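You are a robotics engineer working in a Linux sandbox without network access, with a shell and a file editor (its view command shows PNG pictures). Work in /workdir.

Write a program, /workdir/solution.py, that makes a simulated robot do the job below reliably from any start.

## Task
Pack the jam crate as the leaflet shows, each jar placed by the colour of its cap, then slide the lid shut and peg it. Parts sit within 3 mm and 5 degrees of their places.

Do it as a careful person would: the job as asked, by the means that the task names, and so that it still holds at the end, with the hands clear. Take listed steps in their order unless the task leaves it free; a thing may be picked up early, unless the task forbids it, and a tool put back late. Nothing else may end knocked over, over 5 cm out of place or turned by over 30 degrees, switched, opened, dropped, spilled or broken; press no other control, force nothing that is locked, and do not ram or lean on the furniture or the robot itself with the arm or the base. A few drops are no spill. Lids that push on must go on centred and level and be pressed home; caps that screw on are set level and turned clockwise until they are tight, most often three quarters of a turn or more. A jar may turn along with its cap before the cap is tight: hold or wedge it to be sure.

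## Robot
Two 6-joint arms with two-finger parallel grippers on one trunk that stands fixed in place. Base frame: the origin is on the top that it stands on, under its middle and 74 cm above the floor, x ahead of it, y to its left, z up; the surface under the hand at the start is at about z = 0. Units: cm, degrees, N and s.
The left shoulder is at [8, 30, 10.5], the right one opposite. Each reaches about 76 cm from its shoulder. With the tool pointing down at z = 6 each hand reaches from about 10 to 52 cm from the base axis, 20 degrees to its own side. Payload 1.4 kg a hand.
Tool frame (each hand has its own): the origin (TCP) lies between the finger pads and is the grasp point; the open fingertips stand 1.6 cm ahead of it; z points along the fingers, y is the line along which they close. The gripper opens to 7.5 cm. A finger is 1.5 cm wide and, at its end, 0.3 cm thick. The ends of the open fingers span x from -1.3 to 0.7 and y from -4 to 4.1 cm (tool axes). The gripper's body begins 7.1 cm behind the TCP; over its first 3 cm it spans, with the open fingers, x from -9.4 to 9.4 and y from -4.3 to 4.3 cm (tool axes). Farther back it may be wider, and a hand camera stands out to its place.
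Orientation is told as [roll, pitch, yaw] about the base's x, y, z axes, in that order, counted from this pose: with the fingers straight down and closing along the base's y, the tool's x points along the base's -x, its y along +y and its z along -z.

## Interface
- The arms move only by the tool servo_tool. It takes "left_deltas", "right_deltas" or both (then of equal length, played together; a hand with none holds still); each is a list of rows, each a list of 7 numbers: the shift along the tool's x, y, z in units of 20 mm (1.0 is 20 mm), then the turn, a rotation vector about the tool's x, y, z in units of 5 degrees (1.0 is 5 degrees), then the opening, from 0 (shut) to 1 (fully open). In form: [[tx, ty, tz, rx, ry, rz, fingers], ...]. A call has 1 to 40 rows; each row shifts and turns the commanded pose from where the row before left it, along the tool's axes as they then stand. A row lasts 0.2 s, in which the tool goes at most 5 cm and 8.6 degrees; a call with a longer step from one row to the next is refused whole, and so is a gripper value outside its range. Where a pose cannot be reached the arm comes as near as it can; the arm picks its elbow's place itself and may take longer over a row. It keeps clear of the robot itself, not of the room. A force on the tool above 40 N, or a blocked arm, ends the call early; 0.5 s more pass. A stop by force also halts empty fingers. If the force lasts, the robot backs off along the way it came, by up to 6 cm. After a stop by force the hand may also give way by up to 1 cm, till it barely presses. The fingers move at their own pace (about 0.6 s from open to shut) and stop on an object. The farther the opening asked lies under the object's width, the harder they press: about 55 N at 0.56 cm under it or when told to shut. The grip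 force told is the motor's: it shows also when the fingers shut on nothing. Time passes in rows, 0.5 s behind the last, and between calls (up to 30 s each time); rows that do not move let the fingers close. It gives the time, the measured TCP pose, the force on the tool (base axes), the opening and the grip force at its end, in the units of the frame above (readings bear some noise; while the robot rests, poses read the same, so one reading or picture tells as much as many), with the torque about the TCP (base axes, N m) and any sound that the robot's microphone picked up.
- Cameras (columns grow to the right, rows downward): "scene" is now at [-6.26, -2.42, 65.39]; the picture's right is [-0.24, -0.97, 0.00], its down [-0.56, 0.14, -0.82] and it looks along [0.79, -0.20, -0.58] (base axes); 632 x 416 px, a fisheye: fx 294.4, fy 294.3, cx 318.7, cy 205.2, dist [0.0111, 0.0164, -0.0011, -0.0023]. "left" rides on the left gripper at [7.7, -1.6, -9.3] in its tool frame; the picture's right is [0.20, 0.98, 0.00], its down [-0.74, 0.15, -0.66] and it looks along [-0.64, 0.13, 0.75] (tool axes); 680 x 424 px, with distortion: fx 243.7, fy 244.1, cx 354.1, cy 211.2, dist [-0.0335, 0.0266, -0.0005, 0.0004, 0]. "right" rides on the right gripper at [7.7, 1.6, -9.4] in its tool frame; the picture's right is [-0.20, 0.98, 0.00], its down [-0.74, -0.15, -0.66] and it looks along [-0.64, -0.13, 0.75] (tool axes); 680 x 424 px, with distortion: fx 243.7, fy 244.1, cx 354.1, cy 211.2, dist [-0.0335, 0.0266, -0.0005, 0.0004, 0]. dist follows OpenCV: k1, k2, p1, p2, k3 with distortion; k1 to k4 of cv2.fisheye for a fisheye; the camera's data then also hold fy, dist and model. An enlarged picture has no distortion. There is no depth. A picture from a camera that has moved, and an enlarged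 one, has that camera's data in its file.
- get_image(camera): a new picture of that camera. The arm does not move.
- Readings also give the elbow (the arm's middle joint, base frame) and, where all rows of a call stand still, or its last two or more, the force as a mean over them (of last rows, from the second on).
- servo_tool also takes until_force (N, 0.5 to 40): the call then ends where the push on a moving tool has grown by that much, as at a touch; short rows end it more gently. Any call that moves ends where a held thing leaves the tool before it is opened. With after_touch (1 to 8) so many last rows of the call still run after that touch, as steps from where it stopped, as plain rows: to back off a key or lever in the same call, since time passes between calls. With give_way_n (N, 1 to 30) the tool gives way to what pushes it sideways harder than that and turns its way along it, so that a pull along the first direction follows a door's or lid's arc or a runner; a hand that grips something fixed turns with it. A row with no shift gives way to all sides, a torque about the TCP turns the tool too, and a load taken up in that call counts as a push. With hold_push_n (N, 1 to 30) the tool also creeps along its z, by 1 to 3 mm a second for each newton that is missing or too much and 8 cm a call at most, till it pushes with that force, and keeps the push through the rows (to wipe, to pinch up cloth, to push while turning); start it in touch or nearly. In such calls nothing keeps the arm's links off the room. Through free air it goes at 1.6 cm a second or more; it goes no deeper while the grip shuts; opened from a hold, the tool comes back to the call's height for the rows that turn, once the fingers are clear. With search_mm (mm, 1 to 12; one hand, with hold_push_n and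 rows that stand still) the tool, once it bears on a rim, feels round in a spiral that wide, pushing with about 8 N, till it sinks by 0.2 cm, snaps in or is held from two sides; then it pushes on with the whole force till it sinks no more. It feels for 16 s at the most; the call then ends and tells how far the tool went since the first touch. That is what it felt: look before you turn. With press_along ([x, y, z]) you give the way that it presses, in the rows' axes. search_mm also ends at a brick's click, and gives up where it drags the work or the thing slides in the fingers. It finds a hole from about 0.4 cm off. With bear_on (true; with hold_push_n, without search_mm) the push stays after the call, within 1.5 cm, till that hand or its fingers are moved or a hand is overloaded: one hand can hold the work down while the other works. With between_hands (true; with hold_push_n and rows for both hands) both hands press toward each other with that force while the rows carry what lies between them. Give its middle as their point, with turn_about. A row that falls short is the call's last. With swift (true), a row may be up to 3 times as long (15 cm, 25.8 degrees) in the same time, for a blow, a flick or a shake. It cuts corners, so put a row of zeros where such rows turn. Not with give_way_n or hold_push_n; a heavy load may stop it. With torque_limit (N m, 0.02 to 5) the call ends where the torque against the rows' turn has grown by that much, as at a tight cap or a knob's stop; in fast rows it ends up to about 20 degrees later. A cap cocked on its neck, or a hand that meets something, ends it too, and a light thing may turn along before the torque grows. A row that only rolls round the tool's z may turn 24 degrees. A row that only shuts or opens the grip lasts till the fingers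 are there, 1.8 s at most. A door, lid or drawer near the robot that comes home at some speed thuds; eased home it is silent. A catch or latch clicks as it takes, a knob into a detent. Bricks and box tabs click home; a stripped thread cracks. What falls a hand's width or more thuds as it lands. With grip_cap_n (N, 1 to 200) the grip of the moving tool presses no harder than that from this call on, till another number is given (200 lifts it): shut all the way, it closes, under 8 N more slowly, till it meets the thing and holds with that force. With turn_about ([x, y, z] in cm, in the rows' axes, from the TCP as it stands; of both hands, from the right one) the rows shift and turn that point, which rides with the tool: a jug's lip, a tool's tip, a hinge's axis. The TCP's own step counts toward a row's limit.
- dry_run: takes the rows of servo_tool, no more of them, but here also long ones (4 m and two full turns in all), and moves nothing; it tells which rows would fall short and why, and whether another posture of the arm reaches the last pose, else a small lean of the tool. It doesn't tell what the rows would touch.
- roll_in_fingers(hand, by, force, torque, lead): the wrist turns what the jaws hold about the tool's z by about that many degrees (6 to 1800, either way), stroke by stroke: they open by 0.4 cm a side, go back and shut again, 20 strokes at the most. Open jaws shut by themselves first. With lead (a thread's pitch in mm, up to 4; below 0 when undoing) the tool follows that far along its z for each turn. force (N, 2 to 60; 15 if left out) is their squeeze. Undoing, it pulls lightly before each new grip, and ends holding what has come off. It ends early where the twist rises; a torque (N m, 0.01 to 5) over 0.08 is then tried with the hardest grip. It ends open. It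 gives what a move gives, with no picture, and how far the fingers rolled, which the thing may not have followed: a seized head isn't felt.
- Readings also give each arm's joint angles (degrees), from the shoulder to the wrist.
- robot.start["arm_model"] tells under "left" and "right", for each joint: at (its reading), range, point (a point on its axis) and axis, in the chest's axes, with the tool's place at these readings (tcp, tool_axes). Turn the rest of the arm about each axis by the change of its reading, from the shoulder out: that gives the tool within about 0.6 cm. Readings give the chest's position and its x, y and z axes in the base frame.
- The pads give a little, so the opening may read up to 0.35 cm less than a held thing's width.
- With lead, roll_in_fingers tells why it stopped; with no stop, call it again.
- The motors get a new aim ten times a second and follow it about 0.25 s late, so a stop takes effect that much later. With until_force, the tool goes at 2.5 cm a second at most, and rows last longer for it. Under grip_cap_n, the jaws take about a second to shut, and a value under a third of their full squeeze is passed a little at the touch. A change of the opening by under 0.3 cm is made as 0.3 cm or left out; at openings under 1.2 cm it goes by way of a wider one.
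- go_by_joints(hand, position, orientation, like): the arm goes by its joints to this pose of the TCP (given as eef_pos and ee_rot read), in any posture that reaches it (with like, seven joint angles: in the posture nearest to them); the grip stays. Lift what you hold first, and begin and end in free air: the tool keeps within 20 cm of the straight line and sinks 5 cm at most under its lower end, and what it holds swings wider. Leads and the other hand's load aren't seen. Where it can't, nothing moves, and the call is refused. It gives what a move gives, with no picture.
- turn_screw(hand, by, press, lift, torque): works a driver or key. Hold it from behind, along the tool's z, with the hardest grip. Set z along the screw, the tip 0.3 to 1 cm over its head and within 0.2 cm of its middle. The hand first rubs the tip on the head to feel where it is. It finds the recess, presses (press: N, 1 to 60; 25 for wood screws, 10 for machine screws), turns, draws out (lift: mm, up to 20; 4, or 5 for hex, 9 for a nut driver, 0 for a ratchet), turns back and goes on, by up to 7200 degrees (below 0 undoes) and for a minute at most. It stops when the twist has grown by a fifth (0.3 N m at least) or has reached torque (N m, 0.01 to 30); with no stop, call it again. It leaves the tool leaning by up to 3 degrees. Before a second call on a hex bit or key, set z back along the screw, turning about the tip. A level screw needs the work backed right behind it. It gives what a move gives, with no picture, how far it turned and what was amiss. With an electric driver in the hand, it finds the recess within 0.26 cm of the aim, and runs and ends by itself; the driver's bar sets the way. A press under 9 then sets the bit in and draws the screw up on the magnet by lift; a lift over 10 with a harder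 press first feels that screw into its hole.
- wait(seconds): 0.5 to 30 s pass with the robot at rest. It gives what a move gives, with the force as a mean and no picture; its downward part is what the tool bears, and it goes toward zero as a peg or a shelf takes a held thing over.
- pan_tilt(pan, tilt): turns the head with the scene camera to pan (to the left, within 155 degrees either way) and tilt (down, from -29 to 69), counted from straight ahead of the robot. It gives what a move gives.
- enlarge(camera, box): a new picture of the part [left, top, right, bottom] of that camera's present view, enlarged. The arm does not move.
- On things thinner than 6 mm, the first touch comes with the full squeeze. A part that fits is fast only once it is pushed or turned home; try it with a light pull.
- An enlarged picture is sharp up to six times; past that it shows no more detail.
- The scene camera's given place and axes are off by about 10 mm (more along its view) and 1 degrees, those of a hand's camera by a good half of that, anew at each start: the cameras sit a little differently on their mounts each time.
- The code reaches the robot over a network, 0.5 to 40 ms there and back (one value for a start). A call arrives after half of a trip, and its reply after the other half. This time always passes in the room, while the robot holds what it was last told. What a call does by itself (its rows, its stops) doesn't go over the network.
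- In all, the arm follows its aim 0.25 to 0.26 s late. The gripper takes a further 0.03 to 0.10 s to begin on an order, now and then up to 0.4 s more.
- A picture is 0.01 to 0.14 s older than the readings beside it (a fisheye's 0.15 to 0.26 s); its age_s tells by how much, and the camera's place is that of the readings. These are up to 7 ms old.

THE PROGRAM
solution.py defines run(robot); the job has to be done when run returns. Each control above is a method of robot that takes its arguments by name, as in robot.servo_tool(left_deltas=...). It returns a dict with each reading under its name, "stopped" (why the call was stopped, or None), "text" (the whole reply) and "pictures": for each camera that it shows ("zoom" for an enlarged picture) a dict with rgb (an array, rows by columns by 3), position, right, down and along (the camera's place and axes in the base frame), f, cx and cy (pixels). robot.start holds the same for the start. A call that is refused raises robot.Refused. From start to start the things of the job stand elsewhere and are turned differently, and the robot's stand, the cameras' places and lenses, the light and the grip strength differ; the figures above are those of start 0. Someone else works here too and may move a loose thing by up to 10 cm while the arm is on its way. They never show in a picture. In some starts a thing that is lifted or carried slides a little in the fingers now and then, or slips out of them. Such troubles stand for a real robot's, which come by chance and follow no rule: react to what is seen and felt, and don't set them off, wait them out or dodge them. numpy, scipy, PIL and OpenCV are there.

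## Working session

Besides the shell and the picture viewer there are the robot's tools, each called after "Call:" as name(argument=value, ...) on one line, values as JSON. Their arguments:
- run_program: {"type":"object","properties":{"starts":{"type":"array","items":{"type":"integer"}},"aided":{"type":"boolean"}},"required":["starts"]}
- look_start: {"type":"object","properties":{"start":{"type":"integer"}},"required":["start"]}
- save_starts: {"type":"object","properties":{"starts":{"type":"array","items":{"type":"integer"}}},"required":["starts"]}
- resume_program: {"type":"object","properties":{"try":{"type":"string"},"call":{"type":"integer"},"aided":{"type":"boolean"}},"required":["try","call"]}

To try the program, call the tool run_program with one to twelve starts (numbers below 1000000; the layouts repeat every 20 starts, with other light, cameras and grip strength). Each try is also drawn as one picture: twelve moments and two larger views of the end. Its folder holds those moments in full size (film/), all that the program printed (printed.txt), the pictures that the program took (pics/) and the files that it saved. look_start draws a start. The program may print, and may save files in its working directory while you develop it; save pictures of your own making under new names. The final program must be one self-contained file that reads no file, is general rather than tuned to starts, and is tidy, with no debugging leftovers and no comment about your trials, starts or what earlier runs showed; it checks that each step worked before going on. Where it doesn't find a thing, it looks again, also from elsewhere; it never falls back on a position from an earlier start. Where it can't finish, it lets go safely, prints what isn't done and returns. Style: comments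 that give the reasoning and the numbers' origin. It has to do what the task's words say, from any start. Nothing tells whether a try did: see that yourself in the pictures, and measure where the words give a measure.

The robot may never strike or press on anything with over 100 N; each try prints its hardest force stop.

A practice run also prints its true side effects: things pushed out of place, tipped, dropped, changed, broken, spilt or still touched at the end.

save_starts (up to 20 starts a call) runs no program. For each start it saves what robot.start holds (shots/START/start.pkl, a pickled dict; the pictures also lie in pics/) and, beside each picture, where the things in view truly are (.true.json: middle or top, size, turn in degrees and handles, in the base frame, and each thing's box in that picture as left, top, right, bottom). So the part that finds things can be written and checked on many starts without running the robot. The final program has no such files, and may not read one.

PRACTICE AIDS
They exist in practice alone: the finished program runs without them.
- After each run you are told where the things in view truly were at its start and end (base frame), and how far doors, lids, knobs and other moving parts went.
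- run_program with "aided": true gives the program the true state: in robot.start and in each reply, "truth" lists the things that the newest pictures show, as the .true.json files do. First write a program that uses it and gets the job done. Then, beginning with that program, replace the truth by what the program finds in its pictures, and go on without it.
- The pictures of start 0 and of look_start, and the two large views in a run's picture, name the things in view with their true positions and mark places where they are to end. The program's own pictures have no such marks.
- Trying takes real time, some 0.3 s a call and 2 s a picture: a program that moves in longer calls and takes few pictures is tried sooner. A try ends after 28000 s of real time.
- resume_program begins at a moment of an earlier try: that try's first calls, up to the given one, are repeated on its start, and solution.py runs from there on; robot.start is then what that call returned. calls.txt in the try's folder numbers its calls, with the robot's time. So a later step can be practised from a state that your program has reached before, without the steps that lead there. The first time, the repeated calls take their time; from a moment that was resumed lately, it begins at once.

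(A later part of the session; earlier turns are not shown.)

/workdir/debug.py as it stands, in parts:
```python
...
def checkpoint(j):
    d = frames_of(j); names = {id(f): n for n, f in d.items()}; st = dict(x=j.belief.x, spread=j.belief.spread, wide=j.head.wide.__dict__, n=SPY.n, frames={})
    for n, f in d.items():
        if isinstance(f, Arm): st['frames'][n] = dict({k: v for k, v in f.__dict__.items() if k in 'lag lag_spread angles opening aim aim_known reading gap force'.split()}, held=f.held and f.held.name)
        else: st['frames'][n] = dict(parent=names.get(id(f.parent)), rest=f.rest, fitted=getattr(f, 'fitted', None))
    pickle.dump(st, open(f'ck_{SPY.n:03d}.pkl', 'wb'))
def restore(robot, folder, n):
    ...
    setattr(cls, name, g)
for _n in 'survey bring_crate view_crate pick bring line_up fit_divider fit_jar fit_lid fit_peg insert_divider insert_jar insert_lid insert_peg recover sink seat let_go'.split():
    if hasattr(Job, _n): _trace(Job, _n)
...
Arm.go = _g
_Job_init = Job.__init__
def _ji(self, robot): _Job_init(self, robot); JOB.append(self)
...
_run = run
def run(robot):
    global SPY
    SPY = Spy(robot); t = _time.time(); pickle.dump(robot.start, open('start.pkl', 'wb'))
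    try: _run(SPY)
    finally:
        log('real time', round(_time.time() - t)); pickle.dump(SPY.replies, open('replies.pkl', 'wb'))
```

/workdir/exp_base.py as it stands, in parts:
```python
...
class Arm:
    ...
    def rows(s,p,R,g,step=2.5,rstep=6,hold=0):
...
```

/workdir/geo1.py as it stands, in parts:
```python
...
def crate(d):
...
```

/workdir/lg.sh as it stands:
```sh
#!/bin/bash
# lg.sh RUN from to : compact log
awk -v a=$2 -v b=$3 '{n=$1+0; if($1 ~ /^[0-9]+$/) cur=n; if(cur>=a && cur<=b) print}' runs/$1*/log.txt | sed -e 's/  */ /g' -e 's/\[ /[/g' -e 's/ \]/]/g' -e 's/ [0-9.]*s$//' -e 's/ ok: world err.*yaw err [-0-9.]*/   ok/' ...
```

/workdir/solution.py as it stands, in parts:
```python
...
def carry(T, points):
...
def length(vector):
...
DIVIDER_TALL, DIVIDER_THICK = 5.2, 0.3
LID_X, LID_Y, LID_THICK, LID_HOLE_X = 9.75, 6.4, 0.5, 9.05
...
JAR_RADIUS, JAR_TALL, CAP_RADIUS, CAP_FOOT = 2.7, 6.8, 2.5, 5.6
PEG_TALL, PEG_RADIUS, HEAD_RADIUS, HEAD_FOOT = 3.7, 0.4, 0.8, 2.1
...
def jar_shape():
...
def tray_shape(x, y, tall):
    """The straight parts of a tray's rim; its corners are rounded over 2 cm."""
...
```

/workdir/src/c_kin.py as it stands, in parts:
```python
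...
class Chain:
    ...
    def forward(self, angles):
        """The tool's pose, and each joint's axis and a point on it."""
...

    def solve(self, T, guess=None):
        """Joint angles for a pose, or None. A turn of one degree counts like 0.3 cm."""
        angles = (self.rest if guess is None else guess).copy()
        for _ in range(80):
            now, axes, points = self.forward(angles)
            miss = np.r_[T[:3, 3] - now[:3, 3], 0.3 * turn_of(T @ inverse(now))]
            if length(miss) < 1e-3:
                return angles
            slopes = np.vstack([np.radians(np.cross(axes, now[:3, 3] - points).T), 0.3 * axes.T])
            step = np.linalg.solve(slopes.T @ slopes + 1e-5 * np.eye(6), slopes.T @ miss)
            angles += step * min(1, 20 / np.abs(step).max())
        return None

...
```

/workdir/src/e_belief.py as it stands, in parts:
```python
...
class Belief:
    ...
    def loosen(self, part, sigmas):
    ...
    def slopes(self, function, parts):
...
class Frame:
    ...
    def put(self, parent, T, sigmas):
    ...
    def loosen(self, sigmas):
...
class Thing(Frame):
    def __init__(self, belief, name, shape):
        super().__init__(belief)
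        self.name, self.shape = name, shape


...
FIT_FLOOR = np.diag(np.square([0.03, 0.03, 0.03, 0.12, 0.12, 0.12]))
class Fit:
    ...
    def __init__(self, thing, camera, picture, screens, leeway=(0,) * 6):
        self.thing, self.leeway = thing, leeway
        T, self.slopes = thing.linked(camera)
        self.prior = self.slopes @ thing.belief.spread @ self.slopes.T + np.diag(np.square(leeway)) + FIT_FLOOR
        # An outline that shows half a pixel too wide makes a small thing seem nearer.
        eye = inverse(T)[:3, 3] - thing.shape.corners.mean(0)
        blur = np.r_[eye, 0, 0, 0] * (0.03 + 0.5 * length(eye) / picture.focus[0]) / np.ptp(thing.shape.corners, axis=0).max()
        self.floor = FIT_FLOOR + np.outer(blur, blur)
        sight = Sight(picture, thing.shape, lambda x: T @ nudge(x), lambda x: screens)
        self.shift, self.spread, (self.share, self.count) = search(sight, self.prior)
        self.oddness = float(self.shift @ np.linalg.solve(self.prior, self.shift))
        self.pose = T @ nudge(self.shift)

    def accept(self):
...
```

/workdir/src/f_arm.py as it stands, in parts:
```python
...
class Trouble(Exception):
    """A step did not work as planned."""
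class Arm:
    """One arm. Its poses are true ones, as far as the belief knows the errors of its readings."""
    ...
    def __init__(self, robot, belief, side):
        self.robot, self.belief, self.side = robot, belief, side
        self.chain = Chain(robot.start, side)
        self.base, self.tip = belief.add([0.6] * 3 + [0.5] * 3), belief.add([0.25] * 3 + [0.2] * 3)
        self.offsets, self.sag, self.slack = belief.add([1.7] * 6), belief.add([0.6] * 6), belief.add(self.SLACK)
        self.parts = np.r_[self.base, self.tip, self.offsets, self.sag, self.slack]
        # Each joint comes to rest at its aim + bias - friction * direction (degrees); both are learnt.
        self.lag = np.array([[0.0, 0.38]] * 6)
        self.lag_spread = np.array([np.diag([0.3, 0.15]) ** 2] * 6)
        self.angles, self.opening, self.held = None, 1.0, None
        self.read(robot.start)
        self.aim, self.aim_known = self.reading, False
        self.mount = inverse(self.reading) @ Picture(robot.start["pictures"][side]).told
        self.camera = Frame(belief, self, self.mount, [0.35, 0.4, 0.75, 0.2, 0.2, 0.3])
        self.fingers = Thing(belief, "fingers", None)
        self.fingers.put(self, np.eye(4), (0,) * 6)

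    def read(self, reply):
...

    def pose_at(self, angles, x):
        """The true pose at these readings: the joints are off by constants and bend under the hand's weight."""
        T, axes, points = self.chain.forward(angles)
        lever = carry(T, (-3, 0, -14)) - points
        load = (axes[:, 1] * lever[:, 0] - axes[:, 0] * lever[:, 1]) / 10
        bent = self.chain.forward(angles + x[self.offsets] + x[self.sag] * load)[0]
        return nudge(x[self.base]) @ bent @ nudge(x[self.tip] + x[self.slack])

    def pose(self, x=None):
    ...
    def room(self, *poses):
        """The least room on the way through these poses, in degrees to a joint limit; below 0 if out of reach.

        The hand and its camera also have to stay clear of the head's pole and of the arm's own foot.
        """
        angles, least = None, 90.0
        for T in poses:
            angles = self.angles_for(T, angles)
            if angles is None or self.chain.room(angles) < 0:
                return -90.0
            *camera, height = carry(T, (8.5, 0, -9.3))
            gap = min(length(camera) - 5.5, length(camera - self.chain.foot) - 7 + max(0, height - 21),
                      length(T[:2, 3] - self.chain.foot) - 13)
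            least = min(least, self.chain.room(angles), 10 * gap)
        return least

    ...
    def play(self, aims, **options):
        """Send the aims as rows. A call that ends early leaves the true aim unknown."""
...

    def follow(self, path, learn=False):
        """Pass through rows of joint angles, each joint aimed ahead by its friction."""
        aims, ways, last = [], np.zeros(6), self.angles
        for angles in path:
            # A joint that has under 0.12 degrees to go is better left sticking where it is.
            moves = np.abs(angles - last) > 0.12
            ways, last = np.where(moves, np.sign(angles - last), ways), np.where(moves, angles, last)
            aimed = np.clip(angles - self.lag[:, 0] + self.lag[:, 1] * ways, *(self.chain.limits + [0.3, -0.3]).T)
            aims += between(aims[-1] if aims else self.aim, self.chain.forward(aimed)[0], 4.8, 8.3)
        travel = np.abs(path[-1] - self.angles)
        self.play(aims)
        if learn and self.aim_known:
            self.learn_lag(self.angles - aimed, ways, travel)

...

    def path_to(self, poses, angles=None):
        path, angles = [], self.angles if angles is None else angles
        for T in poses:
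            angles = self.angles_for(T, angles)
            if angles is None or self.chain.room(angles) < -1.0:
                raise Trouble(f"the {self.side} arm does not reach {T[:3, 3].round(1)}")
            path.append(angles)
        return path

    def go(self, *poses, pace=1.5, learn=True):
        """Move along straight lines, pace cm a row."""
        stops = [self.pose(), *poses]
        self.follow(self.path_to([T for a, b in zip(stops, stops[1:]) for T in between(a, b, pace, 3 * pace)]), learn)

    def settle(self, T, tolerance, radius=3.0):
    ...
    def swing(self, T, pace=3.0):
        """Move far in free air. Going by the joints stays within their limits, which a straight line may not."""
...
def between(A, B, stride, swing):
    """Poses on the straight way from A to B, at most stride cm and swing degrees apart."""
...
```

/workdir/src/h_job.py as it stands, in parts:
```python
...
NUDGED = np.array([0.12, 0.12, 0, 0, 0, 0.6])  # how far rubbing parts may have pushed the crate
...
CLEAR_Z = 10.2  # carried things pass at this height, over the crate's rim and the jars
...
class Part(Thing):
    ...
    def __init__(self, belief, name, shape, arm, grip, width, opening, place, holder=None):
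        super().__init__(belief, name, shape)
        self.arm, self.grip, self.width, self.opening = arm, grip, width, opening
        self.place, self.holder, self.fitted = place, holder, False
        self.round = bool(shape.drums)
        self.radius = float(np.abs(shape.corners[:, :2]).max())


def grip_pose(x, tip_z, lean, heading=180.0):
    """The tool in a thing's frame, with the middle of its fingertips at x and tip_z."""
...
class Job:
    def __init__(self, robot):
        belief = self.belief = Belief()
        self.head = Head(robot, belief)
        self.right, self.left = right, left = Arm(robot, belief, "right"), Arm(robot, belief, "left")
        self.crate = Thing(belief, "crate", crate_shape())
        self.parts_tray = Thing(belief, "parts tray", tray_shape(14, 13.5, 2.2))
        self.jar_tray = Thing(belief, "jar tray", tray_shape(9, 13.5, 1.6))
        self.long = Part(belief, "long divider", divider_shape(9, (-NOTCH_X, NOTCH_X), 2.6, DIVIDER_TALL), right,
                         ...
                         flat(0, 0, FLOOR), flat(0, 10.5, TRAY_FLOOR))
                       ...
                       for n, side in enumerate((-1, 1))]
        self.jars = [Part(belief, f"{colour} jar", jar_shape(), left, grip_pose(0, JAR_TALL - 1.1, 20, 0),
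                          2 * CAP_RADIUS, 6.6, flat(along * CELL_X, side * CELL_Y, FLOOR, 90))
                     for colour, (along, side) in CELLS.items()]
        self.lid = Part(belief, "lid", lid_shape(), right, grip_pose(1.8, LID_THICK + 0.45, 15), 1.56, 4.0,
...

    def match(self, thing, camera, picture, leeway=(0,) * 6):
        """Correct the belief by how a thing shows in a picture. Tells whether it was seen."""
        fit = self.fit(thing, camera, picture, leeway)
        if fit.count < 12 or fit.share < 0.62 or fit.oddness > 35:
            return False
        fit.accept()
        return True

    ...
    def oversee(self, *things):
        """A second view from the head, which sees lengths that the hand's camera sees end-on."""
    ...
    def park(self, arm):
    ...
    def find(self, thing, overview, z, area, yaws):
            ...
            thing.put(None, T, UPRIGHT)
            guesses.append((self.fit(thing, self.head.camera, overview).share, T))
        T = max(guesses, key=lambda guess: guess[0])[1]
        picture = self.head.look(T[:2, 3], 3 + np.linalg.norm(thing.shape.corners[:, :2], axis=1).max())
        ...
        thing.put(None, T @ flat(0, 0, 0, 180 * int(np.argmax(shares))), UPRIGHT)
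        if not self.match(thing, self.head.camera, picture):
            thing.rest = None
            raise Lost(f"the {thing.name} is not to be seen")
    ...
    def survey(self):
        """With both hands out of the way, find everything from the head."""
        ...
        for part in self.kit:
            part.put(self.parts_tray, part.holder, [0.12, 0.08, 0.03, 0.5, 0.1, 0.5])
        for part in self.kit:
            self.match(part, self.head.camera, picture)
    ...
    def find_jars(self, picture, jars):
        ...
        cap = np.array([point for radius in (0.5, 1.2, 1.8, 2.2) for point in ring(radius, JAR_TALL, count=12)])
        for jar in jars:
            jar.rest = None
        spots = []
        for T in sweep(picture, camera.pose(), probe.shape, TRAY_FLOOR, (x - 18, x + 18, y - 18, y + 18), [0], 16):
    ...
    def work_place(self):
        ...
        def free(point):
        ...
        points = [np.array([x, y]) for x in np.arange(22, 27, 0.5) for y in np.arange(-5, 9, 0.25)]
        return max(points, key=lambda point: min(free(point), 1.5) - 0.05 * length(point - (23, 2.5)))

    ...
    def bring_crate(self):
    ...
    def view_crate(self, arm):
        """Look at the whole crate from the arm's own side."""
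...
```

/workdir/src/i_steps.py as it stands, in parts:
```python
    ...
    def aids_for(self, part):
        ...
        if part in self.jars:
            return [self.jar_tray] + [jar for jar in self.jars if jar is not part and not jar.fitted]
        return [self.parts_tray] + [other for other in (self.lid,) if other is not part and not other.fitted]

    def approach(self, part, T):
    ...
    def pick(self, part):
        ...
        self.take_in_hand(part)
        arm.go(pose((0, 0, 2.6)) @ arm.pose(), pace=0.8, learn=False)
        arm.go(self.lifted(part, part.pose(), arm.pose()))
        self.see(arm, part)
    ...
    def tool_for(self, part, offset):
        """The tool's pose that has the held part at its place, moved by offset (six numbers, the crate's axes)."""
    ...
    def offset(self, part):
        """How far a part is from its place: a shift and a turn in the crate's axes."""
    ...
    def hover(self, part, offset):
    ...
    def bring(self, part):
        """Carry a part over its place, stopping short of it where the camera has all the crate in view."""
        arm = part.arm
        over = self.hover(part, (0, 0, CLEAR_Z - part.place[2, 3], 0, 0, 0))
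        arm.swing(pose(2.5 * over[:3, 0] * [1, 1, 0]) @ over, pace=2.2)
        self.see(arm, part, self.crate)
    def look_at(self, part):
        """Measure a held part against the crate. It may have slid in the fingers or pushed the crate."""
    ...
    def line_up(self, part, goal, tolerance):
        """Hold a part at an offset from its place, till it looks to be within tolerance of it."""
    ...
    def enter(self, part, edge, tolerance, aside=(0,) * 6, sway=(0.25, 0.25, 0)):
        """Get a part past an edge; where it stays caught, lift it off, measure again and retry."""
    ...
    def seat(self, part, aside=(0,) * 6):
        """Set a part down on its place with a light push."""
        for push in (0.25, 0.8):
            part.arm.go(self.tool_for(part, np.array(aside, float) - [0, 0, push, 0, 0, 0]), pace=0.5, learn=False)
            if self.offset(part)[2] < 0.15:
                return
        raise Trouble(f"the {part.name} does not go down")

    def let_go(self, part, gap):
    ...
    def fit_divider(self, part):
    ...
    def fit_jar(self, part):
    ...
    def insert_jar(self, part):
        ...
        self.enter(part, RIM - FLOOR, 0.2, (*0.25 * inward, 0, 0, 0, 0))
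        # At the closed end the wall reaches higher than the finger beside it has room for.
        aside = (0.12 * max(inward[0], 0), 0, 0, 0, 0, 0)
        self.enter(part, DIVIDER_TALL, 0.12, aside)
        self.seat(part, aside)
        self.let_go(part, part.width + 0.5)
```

```bash
cd /workdir && cat > ed.py <<'E'
def sub(f,old,new):
    f='/workdir/'+f; s=open(f).read(); assert s.count(old)==1,(f,s.count(old),old); open(f,'w').write(s.replace(old,new))
def cut(f,start,end,new):
    """replace from start up to (not including) end"""
    f='/workdir/'+f; s=open(f).read(); i=s.index(start); j=len(s) if end is None else s.index(end,i+1); open(f,'w').write(s[:i]+new+s[j:])
E
python3 - <<'E'
from ed import *
# --- new things carry no information about the world frame; trays are rough
sub('src/e_belief.py','''    def __init__(self, belief, name, shape):
        super().__init__(belief)
        self.name, self.shape = name, shape
''','''    """A frame with a shape; roughness tells how many times less exact than usual that shape is."""

    def __init__(self, belief, name, shape, roughness=1.0):
        super().__init__(belief)
        self.name, self.shape, self.roughness = name, shape, roughness
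''')
sub('src/e_belief.py','''        self.prior = self.slopes @ thing.belief.spread @ self.slopes.T + np.diag(np.square(leeway)) + FIT_FLOOR
''','''        floor = FIT_FLOOR * thing.roughness**2
        self.prior = self.slopes @ thing.belief.spread @ self.slopes.T + np.diag(np.square(leeway)) + floor
''')
sub('src/e_belief.py','self.floor = FIT_FLOOR + np.outer','self.floor = floor + np.outer')
sub('src/h_job.py','tray_shape(14, 13.5, 2.2))','tray_shape(14, 13.5, 2.2), 8)')
sub('src/h_job.py','tray_shape(9, 13.5, 1.6))','tray_shape(9, 13.5, 1.6), 8)')
sub('src/h_job.py','''    def match(self, thing, camera, picture, leeway=(0,) * 6):
        """Correct the belief by how a thing shows in a picture. Tells whether it was seen."""
        fit = self.fit(thing, camera, picture, leeway)
        if fit.count < 12 or fit.share < 0.62 or fit.oddness > 35:
            return False
        fit.accept()
''','''    def match(self, thing, camera, picture, leeway=(0,) * 6, guessed=False):
        """Correct the belief by how a thing shows in a picture. Tells whether it was seen.

        Where the thing's place was only guessed, the picture says nothing about the camera's.
        """
        fit = self.fit(thing, camera, picture, leeway)
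        if fit.count < 12 or fit.share < 0.62 or fit.oddness > 35:
            return False
        if guessed:
            thing.loosen([30, 30, 0, 0, 0, 0 if thing.shape.drums else 60])
        fit.accept()
''')
sub('src/h_job.py','''            guesses.append((self.fit(thing, self.head.camera, overview).share, T))
''','''            fit = self.fit(thing, self.head.camera, overview)
            guesses.append((fit.share - 0.002 * fit.oddness, T))
''')
sub('src/h_job.py','''        if not self.match(thing, self.head.camera, picture):
            thing.rest = None''','''        if not self.match(thing, self.head.camera, picture, guessed=True):
            thing.rest = None''')
sub('src/h_job.py','''        for jar in jars:
            self.match(jar, camera, picture)
''','''        for jar in jars:
            self.match(jar, camera, picture, guessed=True)
''')
sub('src/h_job.py','''            part.put(self.parts_tray, part.holder, [0.12, 0.08, 0.03, 0.5, 0.1, 0.5])
''','''            part.put(self.parts_tray, part.holder, [0.15, 0.15, 0.03, 0.5, 0.1, 0.6])
''')
sub('src/i_steps.py','''            return [self.jar_tray] + [jar for jar in self.jars if jar is not part and not jar.fitted]
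        return [self.parts_tray] + [other for other in (self.lid,) if other is not part and not other.fitted]
''','''            return [jar for jar in self.jars if jar is not part and not jar.fitted]
        return [other for other in (self.lid,) if other is not part and not other.fitted]
''')
sub('src/h_job.py','''jar_shape(), left, grip_pose(0, JAR_TALL - 1.1, 20, 0),
''','''jar_shape(), left,
                          grip_pose(0, JAR_TALL - 1.0, 10, 0) if along < 0 else grip_pose(0, JAR_TALL - 1.1, 20, 0),
''')
# --- arm: payload
sub('src/f_arm.py','''        # Each joint comes to rest at its aim + bias - friction * direction (degrees); both are learnt.
        self.lag = np.array([[0.0, 0.38]] * 6)
        self.lag_spread = np.array([np.diag([0.3, 0.15]) ** 2] * 6)
        self.angles, self.opening, self.held = None, 1.0, None
''','''        # Each joint comes to rest at its aim + bias - friction * direction + give * lever of the load.
        # All three are learnt on the way; the load is counted in jars and the lever in units of 10 cm.
        self.lag = np.array([[0.0, 0.38, give] for give in (0, 0.12, 0.12, 0.5, 0.5, 0.5)])
        self.lag_spread = np.array([np.diag([0.3, 0.15, 0.5 * give]) ** 2 for give in self.lag[:, 2]])
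        self.angles, self.opening, self.held, self.load = None, 1.0, None, 0.0
''')
sub('src/f_arm.py','''    def pose_at(self, angles, x):
        """The true pose at these readings: the joints are off by constants and bend under the hand's weight."""
        T, axes, points = self.chain.forward(angles)
        lever = carry(T, (-3, 0, -14)) - points
        load = (axes[:, 1] * lever[:, 0] - axes[:, 0] * lever[:, 1]) / 10
        bent = self.chain.forward(angles + x[self.offsets] + x[self.sag] * load)[0]
''','''    def pose_at(self, angles, x):
        """The true pose at these readings: the joints are off by constants and bend under the hand's weight."""
        bent = self.chain.forward(angles + x[self.offsets] + x[self.sag] * self.chain.levers(angles, (-3, 0, -14)))[0]
''')
sub('src/c_kin.py','''    def solve(''','''    def levers(self, angles, point):
        """Each joint's lever, in units of 10 cm, for a weight at this point of the tool."""
        T, axes, points = self.forward(angles)
        reach = carry(T, point) - points
        return (axes[:, 1] * reach[:, 0] - axes[:, 0] * reach[:, 1]) / 10

    def solve(''')
sub('src/f_arm.py','''            *camera, height = carry(T, (8.5, 0, -9.3))
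            gap = min(length(camera) - 5.5, length(camera - self.chain.foot) - 7 + max(0, height - 21),
                      length(T[:2, 3] - self.chain.foot) - 13)
''','''            told = self.chain.forward(angles)[0]
            *camera, height = carry(told, (8.5, 0, -9.3))
            gap = min(length(camera) - 5.5, length(camera - self.chain.foot) - 8 + max(0, height - 20),
                      length(told[:2, 3] - self.chain.foot) - 13)
''')
cut('src/f_arm.py','    def follow(','    def path_to(','''    def follow(self, path, learn=False, load=None):
        """Pass through rows of joint angles, each joint aimed ahead by its friction and its give.

        A new load is taken up or handed over within the first three rows.
        """
        aims, ways, last = [], np.zeros(6), self.angles
        old, self.load = self.load, self.load if load is None else load
        for row, angles in enumerate(path):
            # A joint that has under 0.12 degrees to go is better left sticking where it is.
            moves = np.abs(angles - last) > 0.12
            ways, last = np.where(moves, np.sign(angles - last), ways), np.where(moves, angles, last)
            borne = self.load + (old - self.load) * max(0, 1 - (row + 1) / min(3, len(path)))
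            causes = np.c_[np.ones(6), -ways, borne * self.chain.levers(angles, (0, 0, 3.5))]
            aimed = np.clip(angles - (self.lag * causes).sum(1), *(self.chain.limits + [0.3, -0.3]).T)
            aims += between(aims[-1] if aims else self.aim, self.chain.forward(aimed)[0], 4.8, 8.3)
        travel = np.abs(path[-1] - self.angles)
        self.play(aims)
        if learn and self.aim_known:
            self.learn_lag(self.angles - aimed, causes, travel)

    def learn_lag(self, lags, causes, travel):
        """A Kalman filter for each joint; its landings scatter by 0.17 degrees."""
        for j, slope in enumerate(causes):
            self.lag_spread[j, 0, 0] += 0.03**2 + (0.004 * min(travel.max(), 30)) ** 2
            miss = lags[j] - slope @ self.lag[j]
            if travel[j] > 0.8 and abs(miss) < 1.5:
                gain = self.lag_spread[j] @ slope / (slope @ self.lag_spread[j] @ slope + 0.17**2)
                self.lag[j] += gain * miss
                self.lag_spread[j] -= np.outer(gain, slope @ self.lag_spread[j])

''')
sub('src/f_arm.py','''    def go(self, *poses, pace=1.5, learn=True):''','''    def go(self, *poses, pace=1.5, learn=True, load=None):''')
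sub('src/f_arm.py','''        self.follow(self.path_to([T for a, b in zip(stops, stops[1:]) for T in between(a, b, pace, 3 * pace)]), learn)
''','''        way = [T for a, b in zip(stops, stops[1:]) for T in between(a, b, pace, 3 * pace)]
        self.follow(self.path_to(way), learn, load)
''')
sub('src/h_job.py','''        self.round = bool(shape.drums)
''','''        self.round = bool(shape.drums)
        self.weight = 1.0 if "jar" in name else 0.25 if name == "lid" else 0.0
''')
sub('src/i_steps.py','''@ arm.pose(), pace=0.8, learn=False)
        arm.go(self.lifted''','''@ arm.pose(), pace=0.6, learn=False, load=part.weight)
        arm.go(self.lifted''')
sub('src/i_steps.py','''            if self.offset(part)[2] < 0.15:
                return
''','''            if self.offset(part)[2] < 0.15:
                return part.arm.follow([part.arm.angles] * 3, load=0.0)
''')
sub('src/i_steps.py','''        # At the closed end the wall reaches higher than the finger beside it has room for.
        aside = (0.12 * max(inward[0], 0), 0, 0, 0, 0, 0)
        self.enter(part, DIVIDER_TALL, 0.12, aside)
        self.seat(part, aside)
        self.let_go(part, part.width + 0.5)
''','''        # At the closed end the finger needs 2 mm more room than the high wall leaves: the jar leans that much.
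        aside = (0, 0, 0, 0, 1.6 * max(inward[0], 0), 0)
        self.enter(part, DIVIDER_TALL, 0.12, aside)
        self.seat(part, aside)
        self.let_go(part, part.width + 0.4)

    # ------------------------------------------------------------ closing

    def lid_offset(self, depth, aside=0.0, rise=0.0, dip=0.0):
        """The lid's offset when its nose is this deep in the crate and dips by an angle."""
        return np.array([2 * LID_X - depth, aside, rise + LID_X * np.sin(np.radians(dip)), 0, -dip, 0])

    def lid_depth(self):
        return 2 * LID_X - self.offset(self.lid)[0]

    def fit_lid(self, lid):
        self.pick(lid)
        lid.arm.swing(self.hover(lid, self.lid_offset(-2.0, rise=2.0)), pace=2.2)
        self.insert_lid(lid)

    def start_lid(self, lid):
        """Get the nose into the grooves, which leave it 1 mm of play up and down. Tells whether it is in.

        It comes a little high, touches the lips and slides down them onto the sill; failing that it is rubbed about.
        """
        arm = lid.arm
        self.line_up(lid, self.lid_offset(-0.7, 0, 0.15, 1.0), 0.08)
        way = [self.lid_offset(0.3, 0, 0.15, 1.0), self.lid_offset(0.5, 0, -0.1, 1.0), self.lid_offset(0.7, 0, 0, 1.0)]
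        arm.go(*[self.tool_for(lid, goal) for goal in way], pace=0.1, learn=False)
        for size in (0.25, 0.35, 0.45):
            if self.lid_depth() > 0.45:
                break
            rubs = [self.lid_offset(0.55, 0.6 * size * np.sin(3 * a), size * np.sin(2 * a), 1.0)
                    for a in np.linspace(0, 2 * np.pi, 37)[1:]]
            arm.follow(arm.path_to([self.tool_for(lid, rub) for rub in rubs + way[-1:]]))
        if self.lid_depth() > 0.45:
            arm.go(self.tool_for(lid, self.lid_offset(1.8, 0, 0, 0.5)), pace=0.3, learn=False)
        self.crate.loosen(NUDGED)
        self.look_at(lid)
        return self.lid_depth() > 1.1

    def insert_lid(self, lid):
        arm = lid.arm
        self.look_at(lid)
        if not any(self.start_lid(lid) for _ in range(6)):
            raise Trouble("the lid does not enter its grooves")
        for depth in (6, 12, 18.5, 2 * LID_X + 0.4):
            arm.go(self.tool_for(lid, self.lid_offset(depth)), pace=0.6, learn=False, load=0.0)
            self.crate.loosen(NUDGED)
            self.look_at(lid)
        self.let_go(lid, lid.opening)

    def fit_peg(self, peg):
        self.pick(peg)
        self.bring(peg)
        self.insert_peg(peg)

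    def insert_peg(self, peg):
        self.enter(peg, HEAD_FOOT, 0.06, sway=(0.25, 0.25, 0))
        self.seat(peg)
        self.let_go(peg, peg.opening)
''')
sub('src/i_steps.py','''        over = self.hover(part, (0, 0, CLEAR_Z - part.place[2, 3], 0, 0, 0))
''','''        over = self.hover(part, (0, 0, CLEAR_Z - part.place[2, 3], 0, 0, 0))
''')
s=open('debug.py').read()
s=s.replace("in 'lag lag_spread angles","in 'load lag lag_spread angles")
s=s.replace('''_Job_init = Job.__init__''','''LAGS = []; _ll = Arm.learn_lag
def _l(self, lags, causes, travel):
    LAGS.append((self.side, self.held and self.held.name, lags, causes, travel, self.chain.levers(self.angles, (0, 0, 3.5)))); _ll(self, lags, causes, travel)
Arm.learn_lag = _l
_Job_init = Job.__init__''')
s=s.replace("pickle.dump(SPY.replies, open('replies.pkl', 'wb'))","pickle.dump(SPY.replies, open('replies.pkl', 'wb')); pickle.dump(LAGS, open('lags.pkl', 'wb'))")
s=s.replace("insert_peg recover","insert_peg start_lid recover")
open('debug.py','w').write(s)
open('e3.py','w').write('''

def run(robot):
    j=Job(robot); j.survey(); j.bring_crate()
    for p in (j.long,*j.shorts): j.fit_divider(p)
    j.park(j.right); j.view_crate(j.left)
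    for p in j.jars: j.fit_jar(p)
    j.park(j.left); j.fit_lid(j.lid); j.fit_peg(j.peg); j.park(j.right); j.oversee(j.crate,j.lid,j.peg)
''')
E
cat src/*.py e3.py debug.py > solution.py && python3 mock.py 16 18 3
```

```text
layout 16 robot time 397 calls 212 pics 135 cpu 14
layout 18 robot time 365 calls 201 pics 130 cpu 14
layout 3 robot time 368 calls 201 pics 130 cpu 13
```

Call:
run_program(starts=[3], aided=true)

```text
start 3: the program crashed; ended at 225 s after 147 calls; force stops 0; side effects: strawberry jam jar is still touched; jam crate is still touched; picture: runs/014_start3/film.png
truly, at the start (base frame, cm): jam crate middle [27.9, 1.6, 4.5], turned 176.0 degrees; long divider middle [44.2, -26.2, 3.0], turned -94.0 degrees; short divider middle [39.2, -19.0, 3.0], turned -94.0 degrees; short divider middle [38.2, -32.6, 3.0], turned -94.0 degrees; strawberry jam jar middle [31.9, 22.1, 3.8], turned -123.0 degrees; quince jam jar middle [40.3, 31.2, 3.8], turned -109.0 degrees; plum jam jar middle [23.1, 21.7, 3.8], turned -95.0 degrees; gooseberry jam jar middle [40.7, 22.5, 3.8], turned -81.0 degrees; apricot jam jar middle [22.7, 30.5, 3.8], turned -67.0 degrees; blueberry jam jar middle [31.5, 30.9, 3.8], turned -53.0 degrees; sliding lid middle [28.4, -22.8, 3.0], turned -94.0 degrees; lid peg middle [27.0, -35.7, 2.3], turned -94.0 degrees; green tray middle [31.7, 26.5, 0.8], turned -88.0 degrees; green tray middle [33.7, -25.4, 1.1], turned -94.0 degrees; yellow t-shirt middle [43.7, 53.6, 3.4], its own corners (two of the hem, then the upper outer ends) [[43.7, 46.7, 0.2], [43.7, 52.4, 0.1], [53.0, 56.5, 0.1], [35.5, 47.7, 0.5]], the middle of its top edge [44.2, 62.7, 0.2], 21% lying open; jam crate leaflet middle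 [59.5, 7.2, 13.3], turned -90.0 degrees
truly, at the end (base frame, cm): jam crate middle [28.0, 3.1, 4.5], turned -93.0 degrees; long divider middle [28.0, 3.1, 3.2], turned -93.0 degrees; short divider middle [28.2, 6.2, 3.2], turned 177.0 degrees; short divider middle [27.8, 0.1, 3.2], turned 177.0 degrees; strawberry jam jar middle [31.6, 8.9, 4.0], turned -125.0 degrees; quince jam jar middle [40.3, 31.2, 3.8], turned -109.0 degrees; plum jam jar middle [23.1, 21.7, 3.8], turned -95.0 degrees; gooseberry jam jar middle [40.7, 22.5, 3.8], turned -81.0 degrees; apricot jam jar middle [22.7, 30.5, 3.8], turned -67.0 degrees; blueberry jam jar middle [31.5, 30.9, 3.8], turned -53.0 degrees; sliding lid middle [28.4, -22.8, 3.0], turned -94.0 degrees; lid peg middle [27.0, -35.7, 2.3], turned -94.0 degrees; green tray middle [31.7, 26.5, 0.8], turned -88.0 degrees; green tray middle [33.7, -25.4, 1.1], turned -94.0 degrees; jam crate leaflet middle [59.5, 7.2, 13.3], turned -90.0 degrees
Traceback (most recent call last):
  File "solution.py", line 1539, in run
    try: _run(SPY)
         ~~~~^^^^^
  File "solution.py", line 1445, in run
    for p in j.jars: j.fit_jar(p)
                     ~~~~~~~~~^^^
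  File "solution.py", line 1517, in g
    r = f(self, *a, **k)
  File "solution.py", line 1373, in fit_jar
    self.insert_jar(part)
    ~~~~~~~~~~~~~~~^^^^^^
  File "solution.py", line 1517, in g
    r = f(self, *a, **k)
  File "solution.py", line 1381, in insert_jar
    self.seat(part, aside)
    ~~~~~~~~~^^^^^^^^^^^^^
  File "solution.py", line 1517, in g
    r = f(self, *a, **k)
  File "solution.py", line 1336, in seat
    raise Trouble(f"the {part.name} does not go down")
<run_path>.Trouble: the red jar does not go down
```

```bash
cd /workdir && cat > tr.py <<'E'
import pickle,sys,glob,numpy as np
for run in sys.argv[1:]:
  for d in sorted(glob.glob(f'/workdir/runs/{run}*')):
    R=pickle.load(open(d+'/replies.pkl','rb')); last={}; out=[]
    for i,(n,r) in enumerate(R,1):
        tr=r.get('truth')
        if isinstance(tr,dict): tr=tr.get('things')
        for t in tr or []:
            if t['name']=='jam crate' and (np.abs(np.r_[t['centre'],t['yaw']/5]-last.get('c',0)).max()>.25): last['c']=np.r_[t['centre'],t['yaw']/5]; out.append(f"{i}:{t['centre'][:2]},{t['yaw']}")
    print(d.split('/')[-1],'crate',' '.join(out))
E
python3 tr.py 014; grep -A1 'fit crate' runs/014_start3/log.txt | awk '/fit crate/{n=$1} /world err/{print n, $0}' | sed 's/  */ /g' | awk 'NR%6==1' | cut -c1-70; ./lg.sh 014 9 12 | grep -v 'jar share' | head -20; ./lg.sh 014 122 150
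```

```text
014_start3 crate 1:[27.9, 1.6],176.0 22:[27.9, 3.0],-93.0
9 ok: world err [-0.95 -0.23 -0.01] yaw err 0.7 
40 ok: world err [-1.53 -0.04 -0.01] yaw err 0.2 
74 ok: world err [-1.57 -0.07 -0.01] yaw err 0.7 
102 ok: world err [-1.63 -0.11 -0.02] yaw err 0.8 
123 ok: world err [-1.26 0.02 -0.02] yaw err 0.6 
 9 fit crate share 0.98 n 1115 odd 4.1 shift [0.57 0.11 0.84 -0.99 0.72 1.73]
 9 fit crate share 0.81 n 1103 odd 5.9 shift [-1.08 -0.13 0.9 1. -0.93 1.75]
 9 fit crate share 0.98 n 1115 odd 4.1 shift [0.57 0.11 0.84 -0.99 0.72 1.73]
 9 fit parts tray share 0.90 n 474 odd 5.9 shift [-0.27 -0.53 0.22 -2.08 0.59 -1.69]
 9 fit parts tray share 0.90 n 477 odd 23.8 shift [6.23 -0.61 0.5 -1.4 0.6 -1.32]
 9 fit parts tray share 0.90 n 472 odd 10.3 shift [0.76 0.8 0.26 -2.04 0.62 6.33]
 9 fit parts tray share 0.89 n 472 odd 17.3 shift [4.46 -0.7 0.26 -1.95 0.85 -5.66]
 10 fit parts tray share 0.81 n 1141 odd 1.6 shift [-0.2 -0.51 0.39 0.16 0.23 -1.5]
 10 fit parts tray share 0.40 n 1225 odd 9.7 shift [0.41 0.5 0.46 -2.42 -1.26 -0.6]
 10 fit parts tray share 0.81 n 1141 odd 1.6 shift [-0.2 -0.51 0.39 0.16 0.23 -1.5]
 10 fit long divider share 0.98 n 132 odd 0.5 shift [0.06 0.09 0.06 0.18 -0.09 -0.32]
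   ok in crate [-17.96 26.5 3.03] true [-18.2 26.6 3.] yaw -94.0 tilt 0
 10 fit short divider 1 share 0.97 n 91 odd 0.3 shift [0.07 0.09 -0.02 0.09 0.05 0.04]
   ok in crate [-12.56 19.71 3.02] true [-12.71 19.76 3.] yaw -94.0 tilt 0
 10 fit short divider 2 share 0.95 n 94 odd 0.2 shift [-0.05 0.01 0. -0.09 -0.05 -0.1]
   ok in crate [-12.44 33.23 3.03] true [-12.66 33.4 3.] yaw -94.0 tilt 0
 10 fit lid share 0.93 n 330 odd 4.7 shift [0.01 -0.07 0.07 0.63 0.37 0.41]
   ok in crate [-1.98 24.23 2.96] true [-2.2 24.31 3.] yaw -94.0 tilt 0
 10 fit peg share 0.86 n 42 odd 0.3 shift [0. 0.09 0. -0.1 0.02 0.06]
   ok in crate [-1.51 37.22 2.4] true [-1.7 37.27 2.3] yaw -94.0 tilt 0
 123 fit crate share 0.93 n 413 odd 6.1 shift [-0.87 1.22 -0.37 -1.67 0.89 -0.79]
 123 t=194 > fit_jar red jar
 123 t=194 > pick red jar
 125 fit yellow jar share 0.96 n 62 odd 1.2 shift [0.36 -0.21 0.09 0.04 -0.33 0.03]
   ok in crate [-28.45 10.86 3.91] true [-28.81 10.81 3.8] yaw -109.0 tilt 0
 125 fit purple jar share 0.92 n 26 odd 1.6 shift [-0.08 -0.17 0.15 -0.02 -0.04 0.21]
   ok in crate [-18.26 -5.8 3.89] true [-18.42 -5.87 3.8] yaw -95.0 tilt 0
 125 fit green jar share 0.91 n 79 odd 2.2 shift [0.09 0.03 -0.14 -0.1 -0.01 -0.12]
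   ok in crate [-19.78 11.63 3.89] true [-20.14 11.66 3.8] yaw -81.0 tilt 0
 125 fit orange jar share 0.99 n 77 odd 2.1 shift [0.03 0.01 -0.01 0.2 0.24 0.04]
   ok in crate [-27.01 -6.57 3.89] true [-27.18 -6.73 3.8] yaw -67.0 tilt 0
 125 fit blue jar share 0.92 n 117 odd 1.8 shift [0.03 0.05 -0.01 0.28 0.05 0.03]
   ok in crate [-27.76 2.15 3.9] true [-28.04 2.04 3.8] yaw -53.0 tilt 0
 125 fit red jar share 0.95 n 124 odd 0.7 shift [0.02 -0.04 -0. -0.06 0.01 -0.14]
   ok in crate [-19.04 2.94 3.89] true [-19.28 2.9 3.8] yaw -123.0 tilt 0
 126 go left [30.44 21.99 10.8] miss [0.16 -0.13 0.14] [-0.14 -0.41 -0.06] F [3.2 0.9 2.6] gap 6.6
 127 fit red jar share 0.93 n 146 odd 5.1 shift [0.09 -0.22 0.01 -0.01 -0.13 -0.01]
   ok in crate [-19.04 2.93 3.89] true [-19.28 2.9 3.8] yaw -123.0 tilt 0
 128 go left [30.46 21.98 7.81] miss [0.15 -0.14 0.14] [-0.23 -0.43 -0.15] F [0.5 0.9 2.8] gap 6.6
 129 go left [30.46 21.98 7.81] miss [0.03 0.03 0.13] [-0.13 -0.13 0.16] F [-0.1 -0.9 1.4] gap 6.6
 130 fit red jar share 0.91 n 159 odd 1.2 shift [0.09 0.06 -0.03 -0.01 -0. -0.03]
   ok in crate [-19.04 2.94 3.89] true [-19.28 2.9 3.8] yaw -123.0 tilt 0
 132 go left [30.41 22. 10.49] miss [-0.14 0.04 -0.31] [0.21 0.89 -0.07] F [-4.1 2. -6.9] gap 4.87
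 133 go left [30.27 22.04 17.69] miss [-0.02 0.05 -0.21] [0.2 0.28 -0.07] F [-6.6 2.3 -8.7] gap 4.87
 134 fit red jar share 0.87 n 146 odd 2.5 shift [0. 0.01 0.08 0.22 -0.45 -0.02]
   ok in crate [-19.13 2.68 13.51] true [-19.36 2.59 13.4] yaw -123.0 tilt 1
 134 t=208 > bring red jar
 136 fit red jar share 0.85 n 146 odd 0.5 shift [-0.03 -0.01 0.04 0.02 0.07 -0.01]
   ok in crate [-6.04 0.61 13.82] true [-6.24 0.67 13.6] yaw -125.0 tilt 1
 136 fit crate share 0.99 n 331 odd 3.7 shift [0.16 -0.06 0.08 -0.04 -0.38 -0.34]
 136 t=211 > insert_jar red jar
 136 t=211 > line_up red jar 0.2
 137 go left [29.82 8.85 16.83] miss [0.04 0.04 -0.04] [0.23 -0.05 0.32] F [-6.1 3.1 -6.7] gap 4.87
 138 fit red jar share 0.88 n 145 odd 0.8 shift [-0.01 -0. -0.04 -0.04 0.3 -0.02]
   ok in crate [-5.91 2.89 12.81] true [-5.95 2.79 12.6] yaw -125.0 tilt 0
 138 fit crate share 0.99 n 334 odd 3.1 shift [-0.02 0.11 0.03 -0.06 -0.15 0.07]
 139 fit crate share 0.97 n 926 odd 0.7 shift [0.04 0. -0.02 -0.1 -0.01 0.03]
 139 fit red jar share 0.92 n 67 odd 0.3 shift [-0.01 0. -0.01 -0.1 -0.07 0.01]
   ok in crate [-5.87 2.8 12.78] true [-5.95 2.79 12.6] yaw -125.0 tilt 0
 line_up None offset [0.22 -0.32 8.73 -0.18 0.24 0.23] height 8.74
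 139 t=214 > sink red jar 8.370000000000001 
 140 go left [29.8 8.84 15.81] miss [-0.02 0.01 -0.22] [0.45 0.27 -0.35] F [3.8 -4. 0.6] gap 4.87
 sink True offset [0.19 -0.3 7.55 -0.29 0.44 -0.34] height 7.58
 140 t=216 > line_up red jar 0.12
 141 go left [30.05 8.87 13.68] miss [-0.06 -0.01 0.1] [0. -0.02 -0.26] F [1.4 -0.9 0.9] gap 4.87
 142 fit red jar share 0.89 n 146 odd 0.1 shift [-0. 0. 0.01 0.05 -0.02 0.01]
   ok in crate [-5.99 3.04 9.8] true [-6.17 3.18 9.6] yaw -125.0 tilt 1
 142 fit crate share 0.99 n 379 odd 1.1 shift [0.06 -0.1 -0.03 0.03 0.01 -0.33]
 143 fit crate share 0.96 n 883 odd 2.5 shift [-0.02 0.09 -0.05 -0.09 -0.04 0.29]
 143 fit red jar share 0.99 n 50 odd 0.7 shift [-0.07 0.01 0.1 -0.03 0.01 0.02]
   ok in crate [-6.07 3.11 9.83] true [-6.17 3.18 9.6] yaw -125.0 tilt 1
 144 go left [30.04 8.83 13.67] miss [0.06 0.06 -0.02] [-0.11 -0.02 0.14] F [1. -2.3 0.4] gap 4.87
 line_up None offset [-0.05 0.07 5.63 0.03 1.49 0.14] height 5.70
 144 t=220 > sink red jar 5.2 
 145 go left [30.04 8.83 12.62] miss [0.04 0.03 -0.1] [-0.11 0.08 -0.08] F [3. -1.2 0.1] gap 4.87
 sink True offset [-0.02 0.03 4.5 -0.07 1.49 -0.08] height 4.57
 145 t=221 > seat red jar 
 146 go left [30.04 8.82 7.77] miss [0.12 -0.07 0.45] [-0.36 -0.5 -0.15] F [2.9 -3.1 4.5] gap 4.87
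 147 go left [30.03 8.82 7.22] miss [0.17 -0.02 0.97] [-0.45 -0.4 0.03] F [3.2 -3.8 7.4] gap 4.87
real time 398
```

```bash
cd /workdir && python3 - <<'E'
from ed import *
sub('src/i_steps.py','''        for push in (0.25, 0.8):
''','''        for push in (0.15, 1.0):
''')
sub('src/i_steps.py','''[2] < 0.15:
''','''[2] < 0.4:
''')
sub('src/h_job.py','min(free(point), 1.5) - 0.05 *','min(free(point), 1.2) - 0.12 *')
E
cat > rs.sh <<'E'
#!/bin/bash
# rs.sh RUNDIR N 'python statements using j' : build a resuming solution.py
cd /workdir
printf '\n\ndef run(robot):\n    j = restore(robot, "/workdir/runs/%s", %s)\n    %s\n' "$1" "$2" "$3" > e5.py
cat src/*.py e5.py debug.py > solution.py
E
chmod +x rs.sh; ./rs.sh 014_start3 136 'j.insert_jar(j.jars[0]); [j.fit_jar(p) for p in j.jars[1:]]; j.park(j.left); j.fit_lid(j.lid); j.fit_peg(j.peg); j.park(j.right); j.oversee(j.crate,j.lid,j.peg)'; sed -n 134,138p runs/014_start3/calls.txt
```

```text
134 208.5 s get_image
135 211.4 s servo_tool
136 211.4 s get_image
137 213.6 s servo_tool
138 213.6 s get_image
```

Call:
resume_program(try="014_start3", call=136, aided=true)

```text
start 3: the program ran to its end; ended at 501 s after 234 calls; force stops 0; side effects: none; picture: runs/015_start3/film.png
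truly, at the start (base frame, cm): jam crate middle [27.9, 1.6, 4.5], turned 176.0 degrees; long divider middle [44.2, -26.2, 3.0], turned -94.0 degrees; short divider middle [39.2, -19.0, 3.0], turned -94.0 degrees; short divider middle [38.2, -32.6, 3.0], turned -94.0 degrees; strawberry jam jar middle [31.9, 22.1, 3.8], turned -123.0 degrees; quince jam jar middle [40.3, 31.2, 3.8], turned -109.0 degrees; plum jam jar middle [23.1, 21.7, 3.8], turned -95.0 degrees; gooseberry jam jar middle [40.7, 22.5, 3.8], turned -81.0 degrees; apricot jam jar middle [22.7, 30.5, 3.8], turned -67.0 degrees; blueberry jam jar middle [31.5, 30.9, 3.8], turned -53.0 degrees; sliding lid middle [28.4, -22.8, 3.0], turned -94.0 degrees; lid peg middle [27.0, -35.7, 2.3], turned -94.0 degrees; green tray middle [31.7, 26.5, 0.8], turned -88.0 degrees; green tray middle [33.7, -25.4, 1.1], turned -94.0 degrees; yellow t-shirt middle [43.7, 53.6, 3.4], its own corners (two of the hem, then the upper outer ends) [[43.7, 46.7, 0.2], [43.7, 52.4, 0.1], [53.0, 56.5, 0.1], [35.5, 47.7, 0.5]], the middle of its top edge [44.2, 62.7, 0.2], 21% lying open; jam crate leaflet middle [59.5, 7.2, 13.3], turned -90.0 degrees
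truly, at the end (base frame, cm): jam crate middle [28.0, 3.4, 4.5], turned -93.0 degrees; long divider middle [28.0, 3.4, 3.2], turned -93.0 degrees; short divider middle [28.2, 6.5, 3.2], turned 176.0 degrees; short divider middle [27.8, 0.4, 3.2], turned 177.0 degrees; strawberry jam jar middle [31.6, 9.1, 4.0], turned -127.0 degrees; quince jam jar middle [31.1, 3.5, 4.0], turned -111.0 degrees; plum jam jar middle [30.7, -2.7, 4.0], turned -97.0 degrees; gooseberry jam jar middle [25.3, 9.5, 4.0], turned -82.0 degrees; apricot jam jar middle [25.0, 3.9, 4.0], turned -30.0 degrees; blueberry jam jar middle [24.6, -2.3, 4.0], turned -56.0 degrees; sliding lid middle [27.9, 2.7, 9.0], turned -93.0 degrees; lid peg middle [27.4, -6.4, 8.3], turned -74.0 degrees; green tray middle [31.7, 26.5, 0.8], turned -88.0 degrees; green tray middle [33.7, -25.4, 1.1], turned -94.0 degrees; yellow t-shirt middle [43.7, 53.6, 3.4], its own corners (two of the hem, then the upper outer ends) [[43.7, 46.7, 0.2], [43.7, 52.4, 0.1], [53.0, 56.5, 0.1], [35.5, 47.7, 0.5]], the middle of its top edge [44.2, 62.7, 0.2], 21% lying open
```

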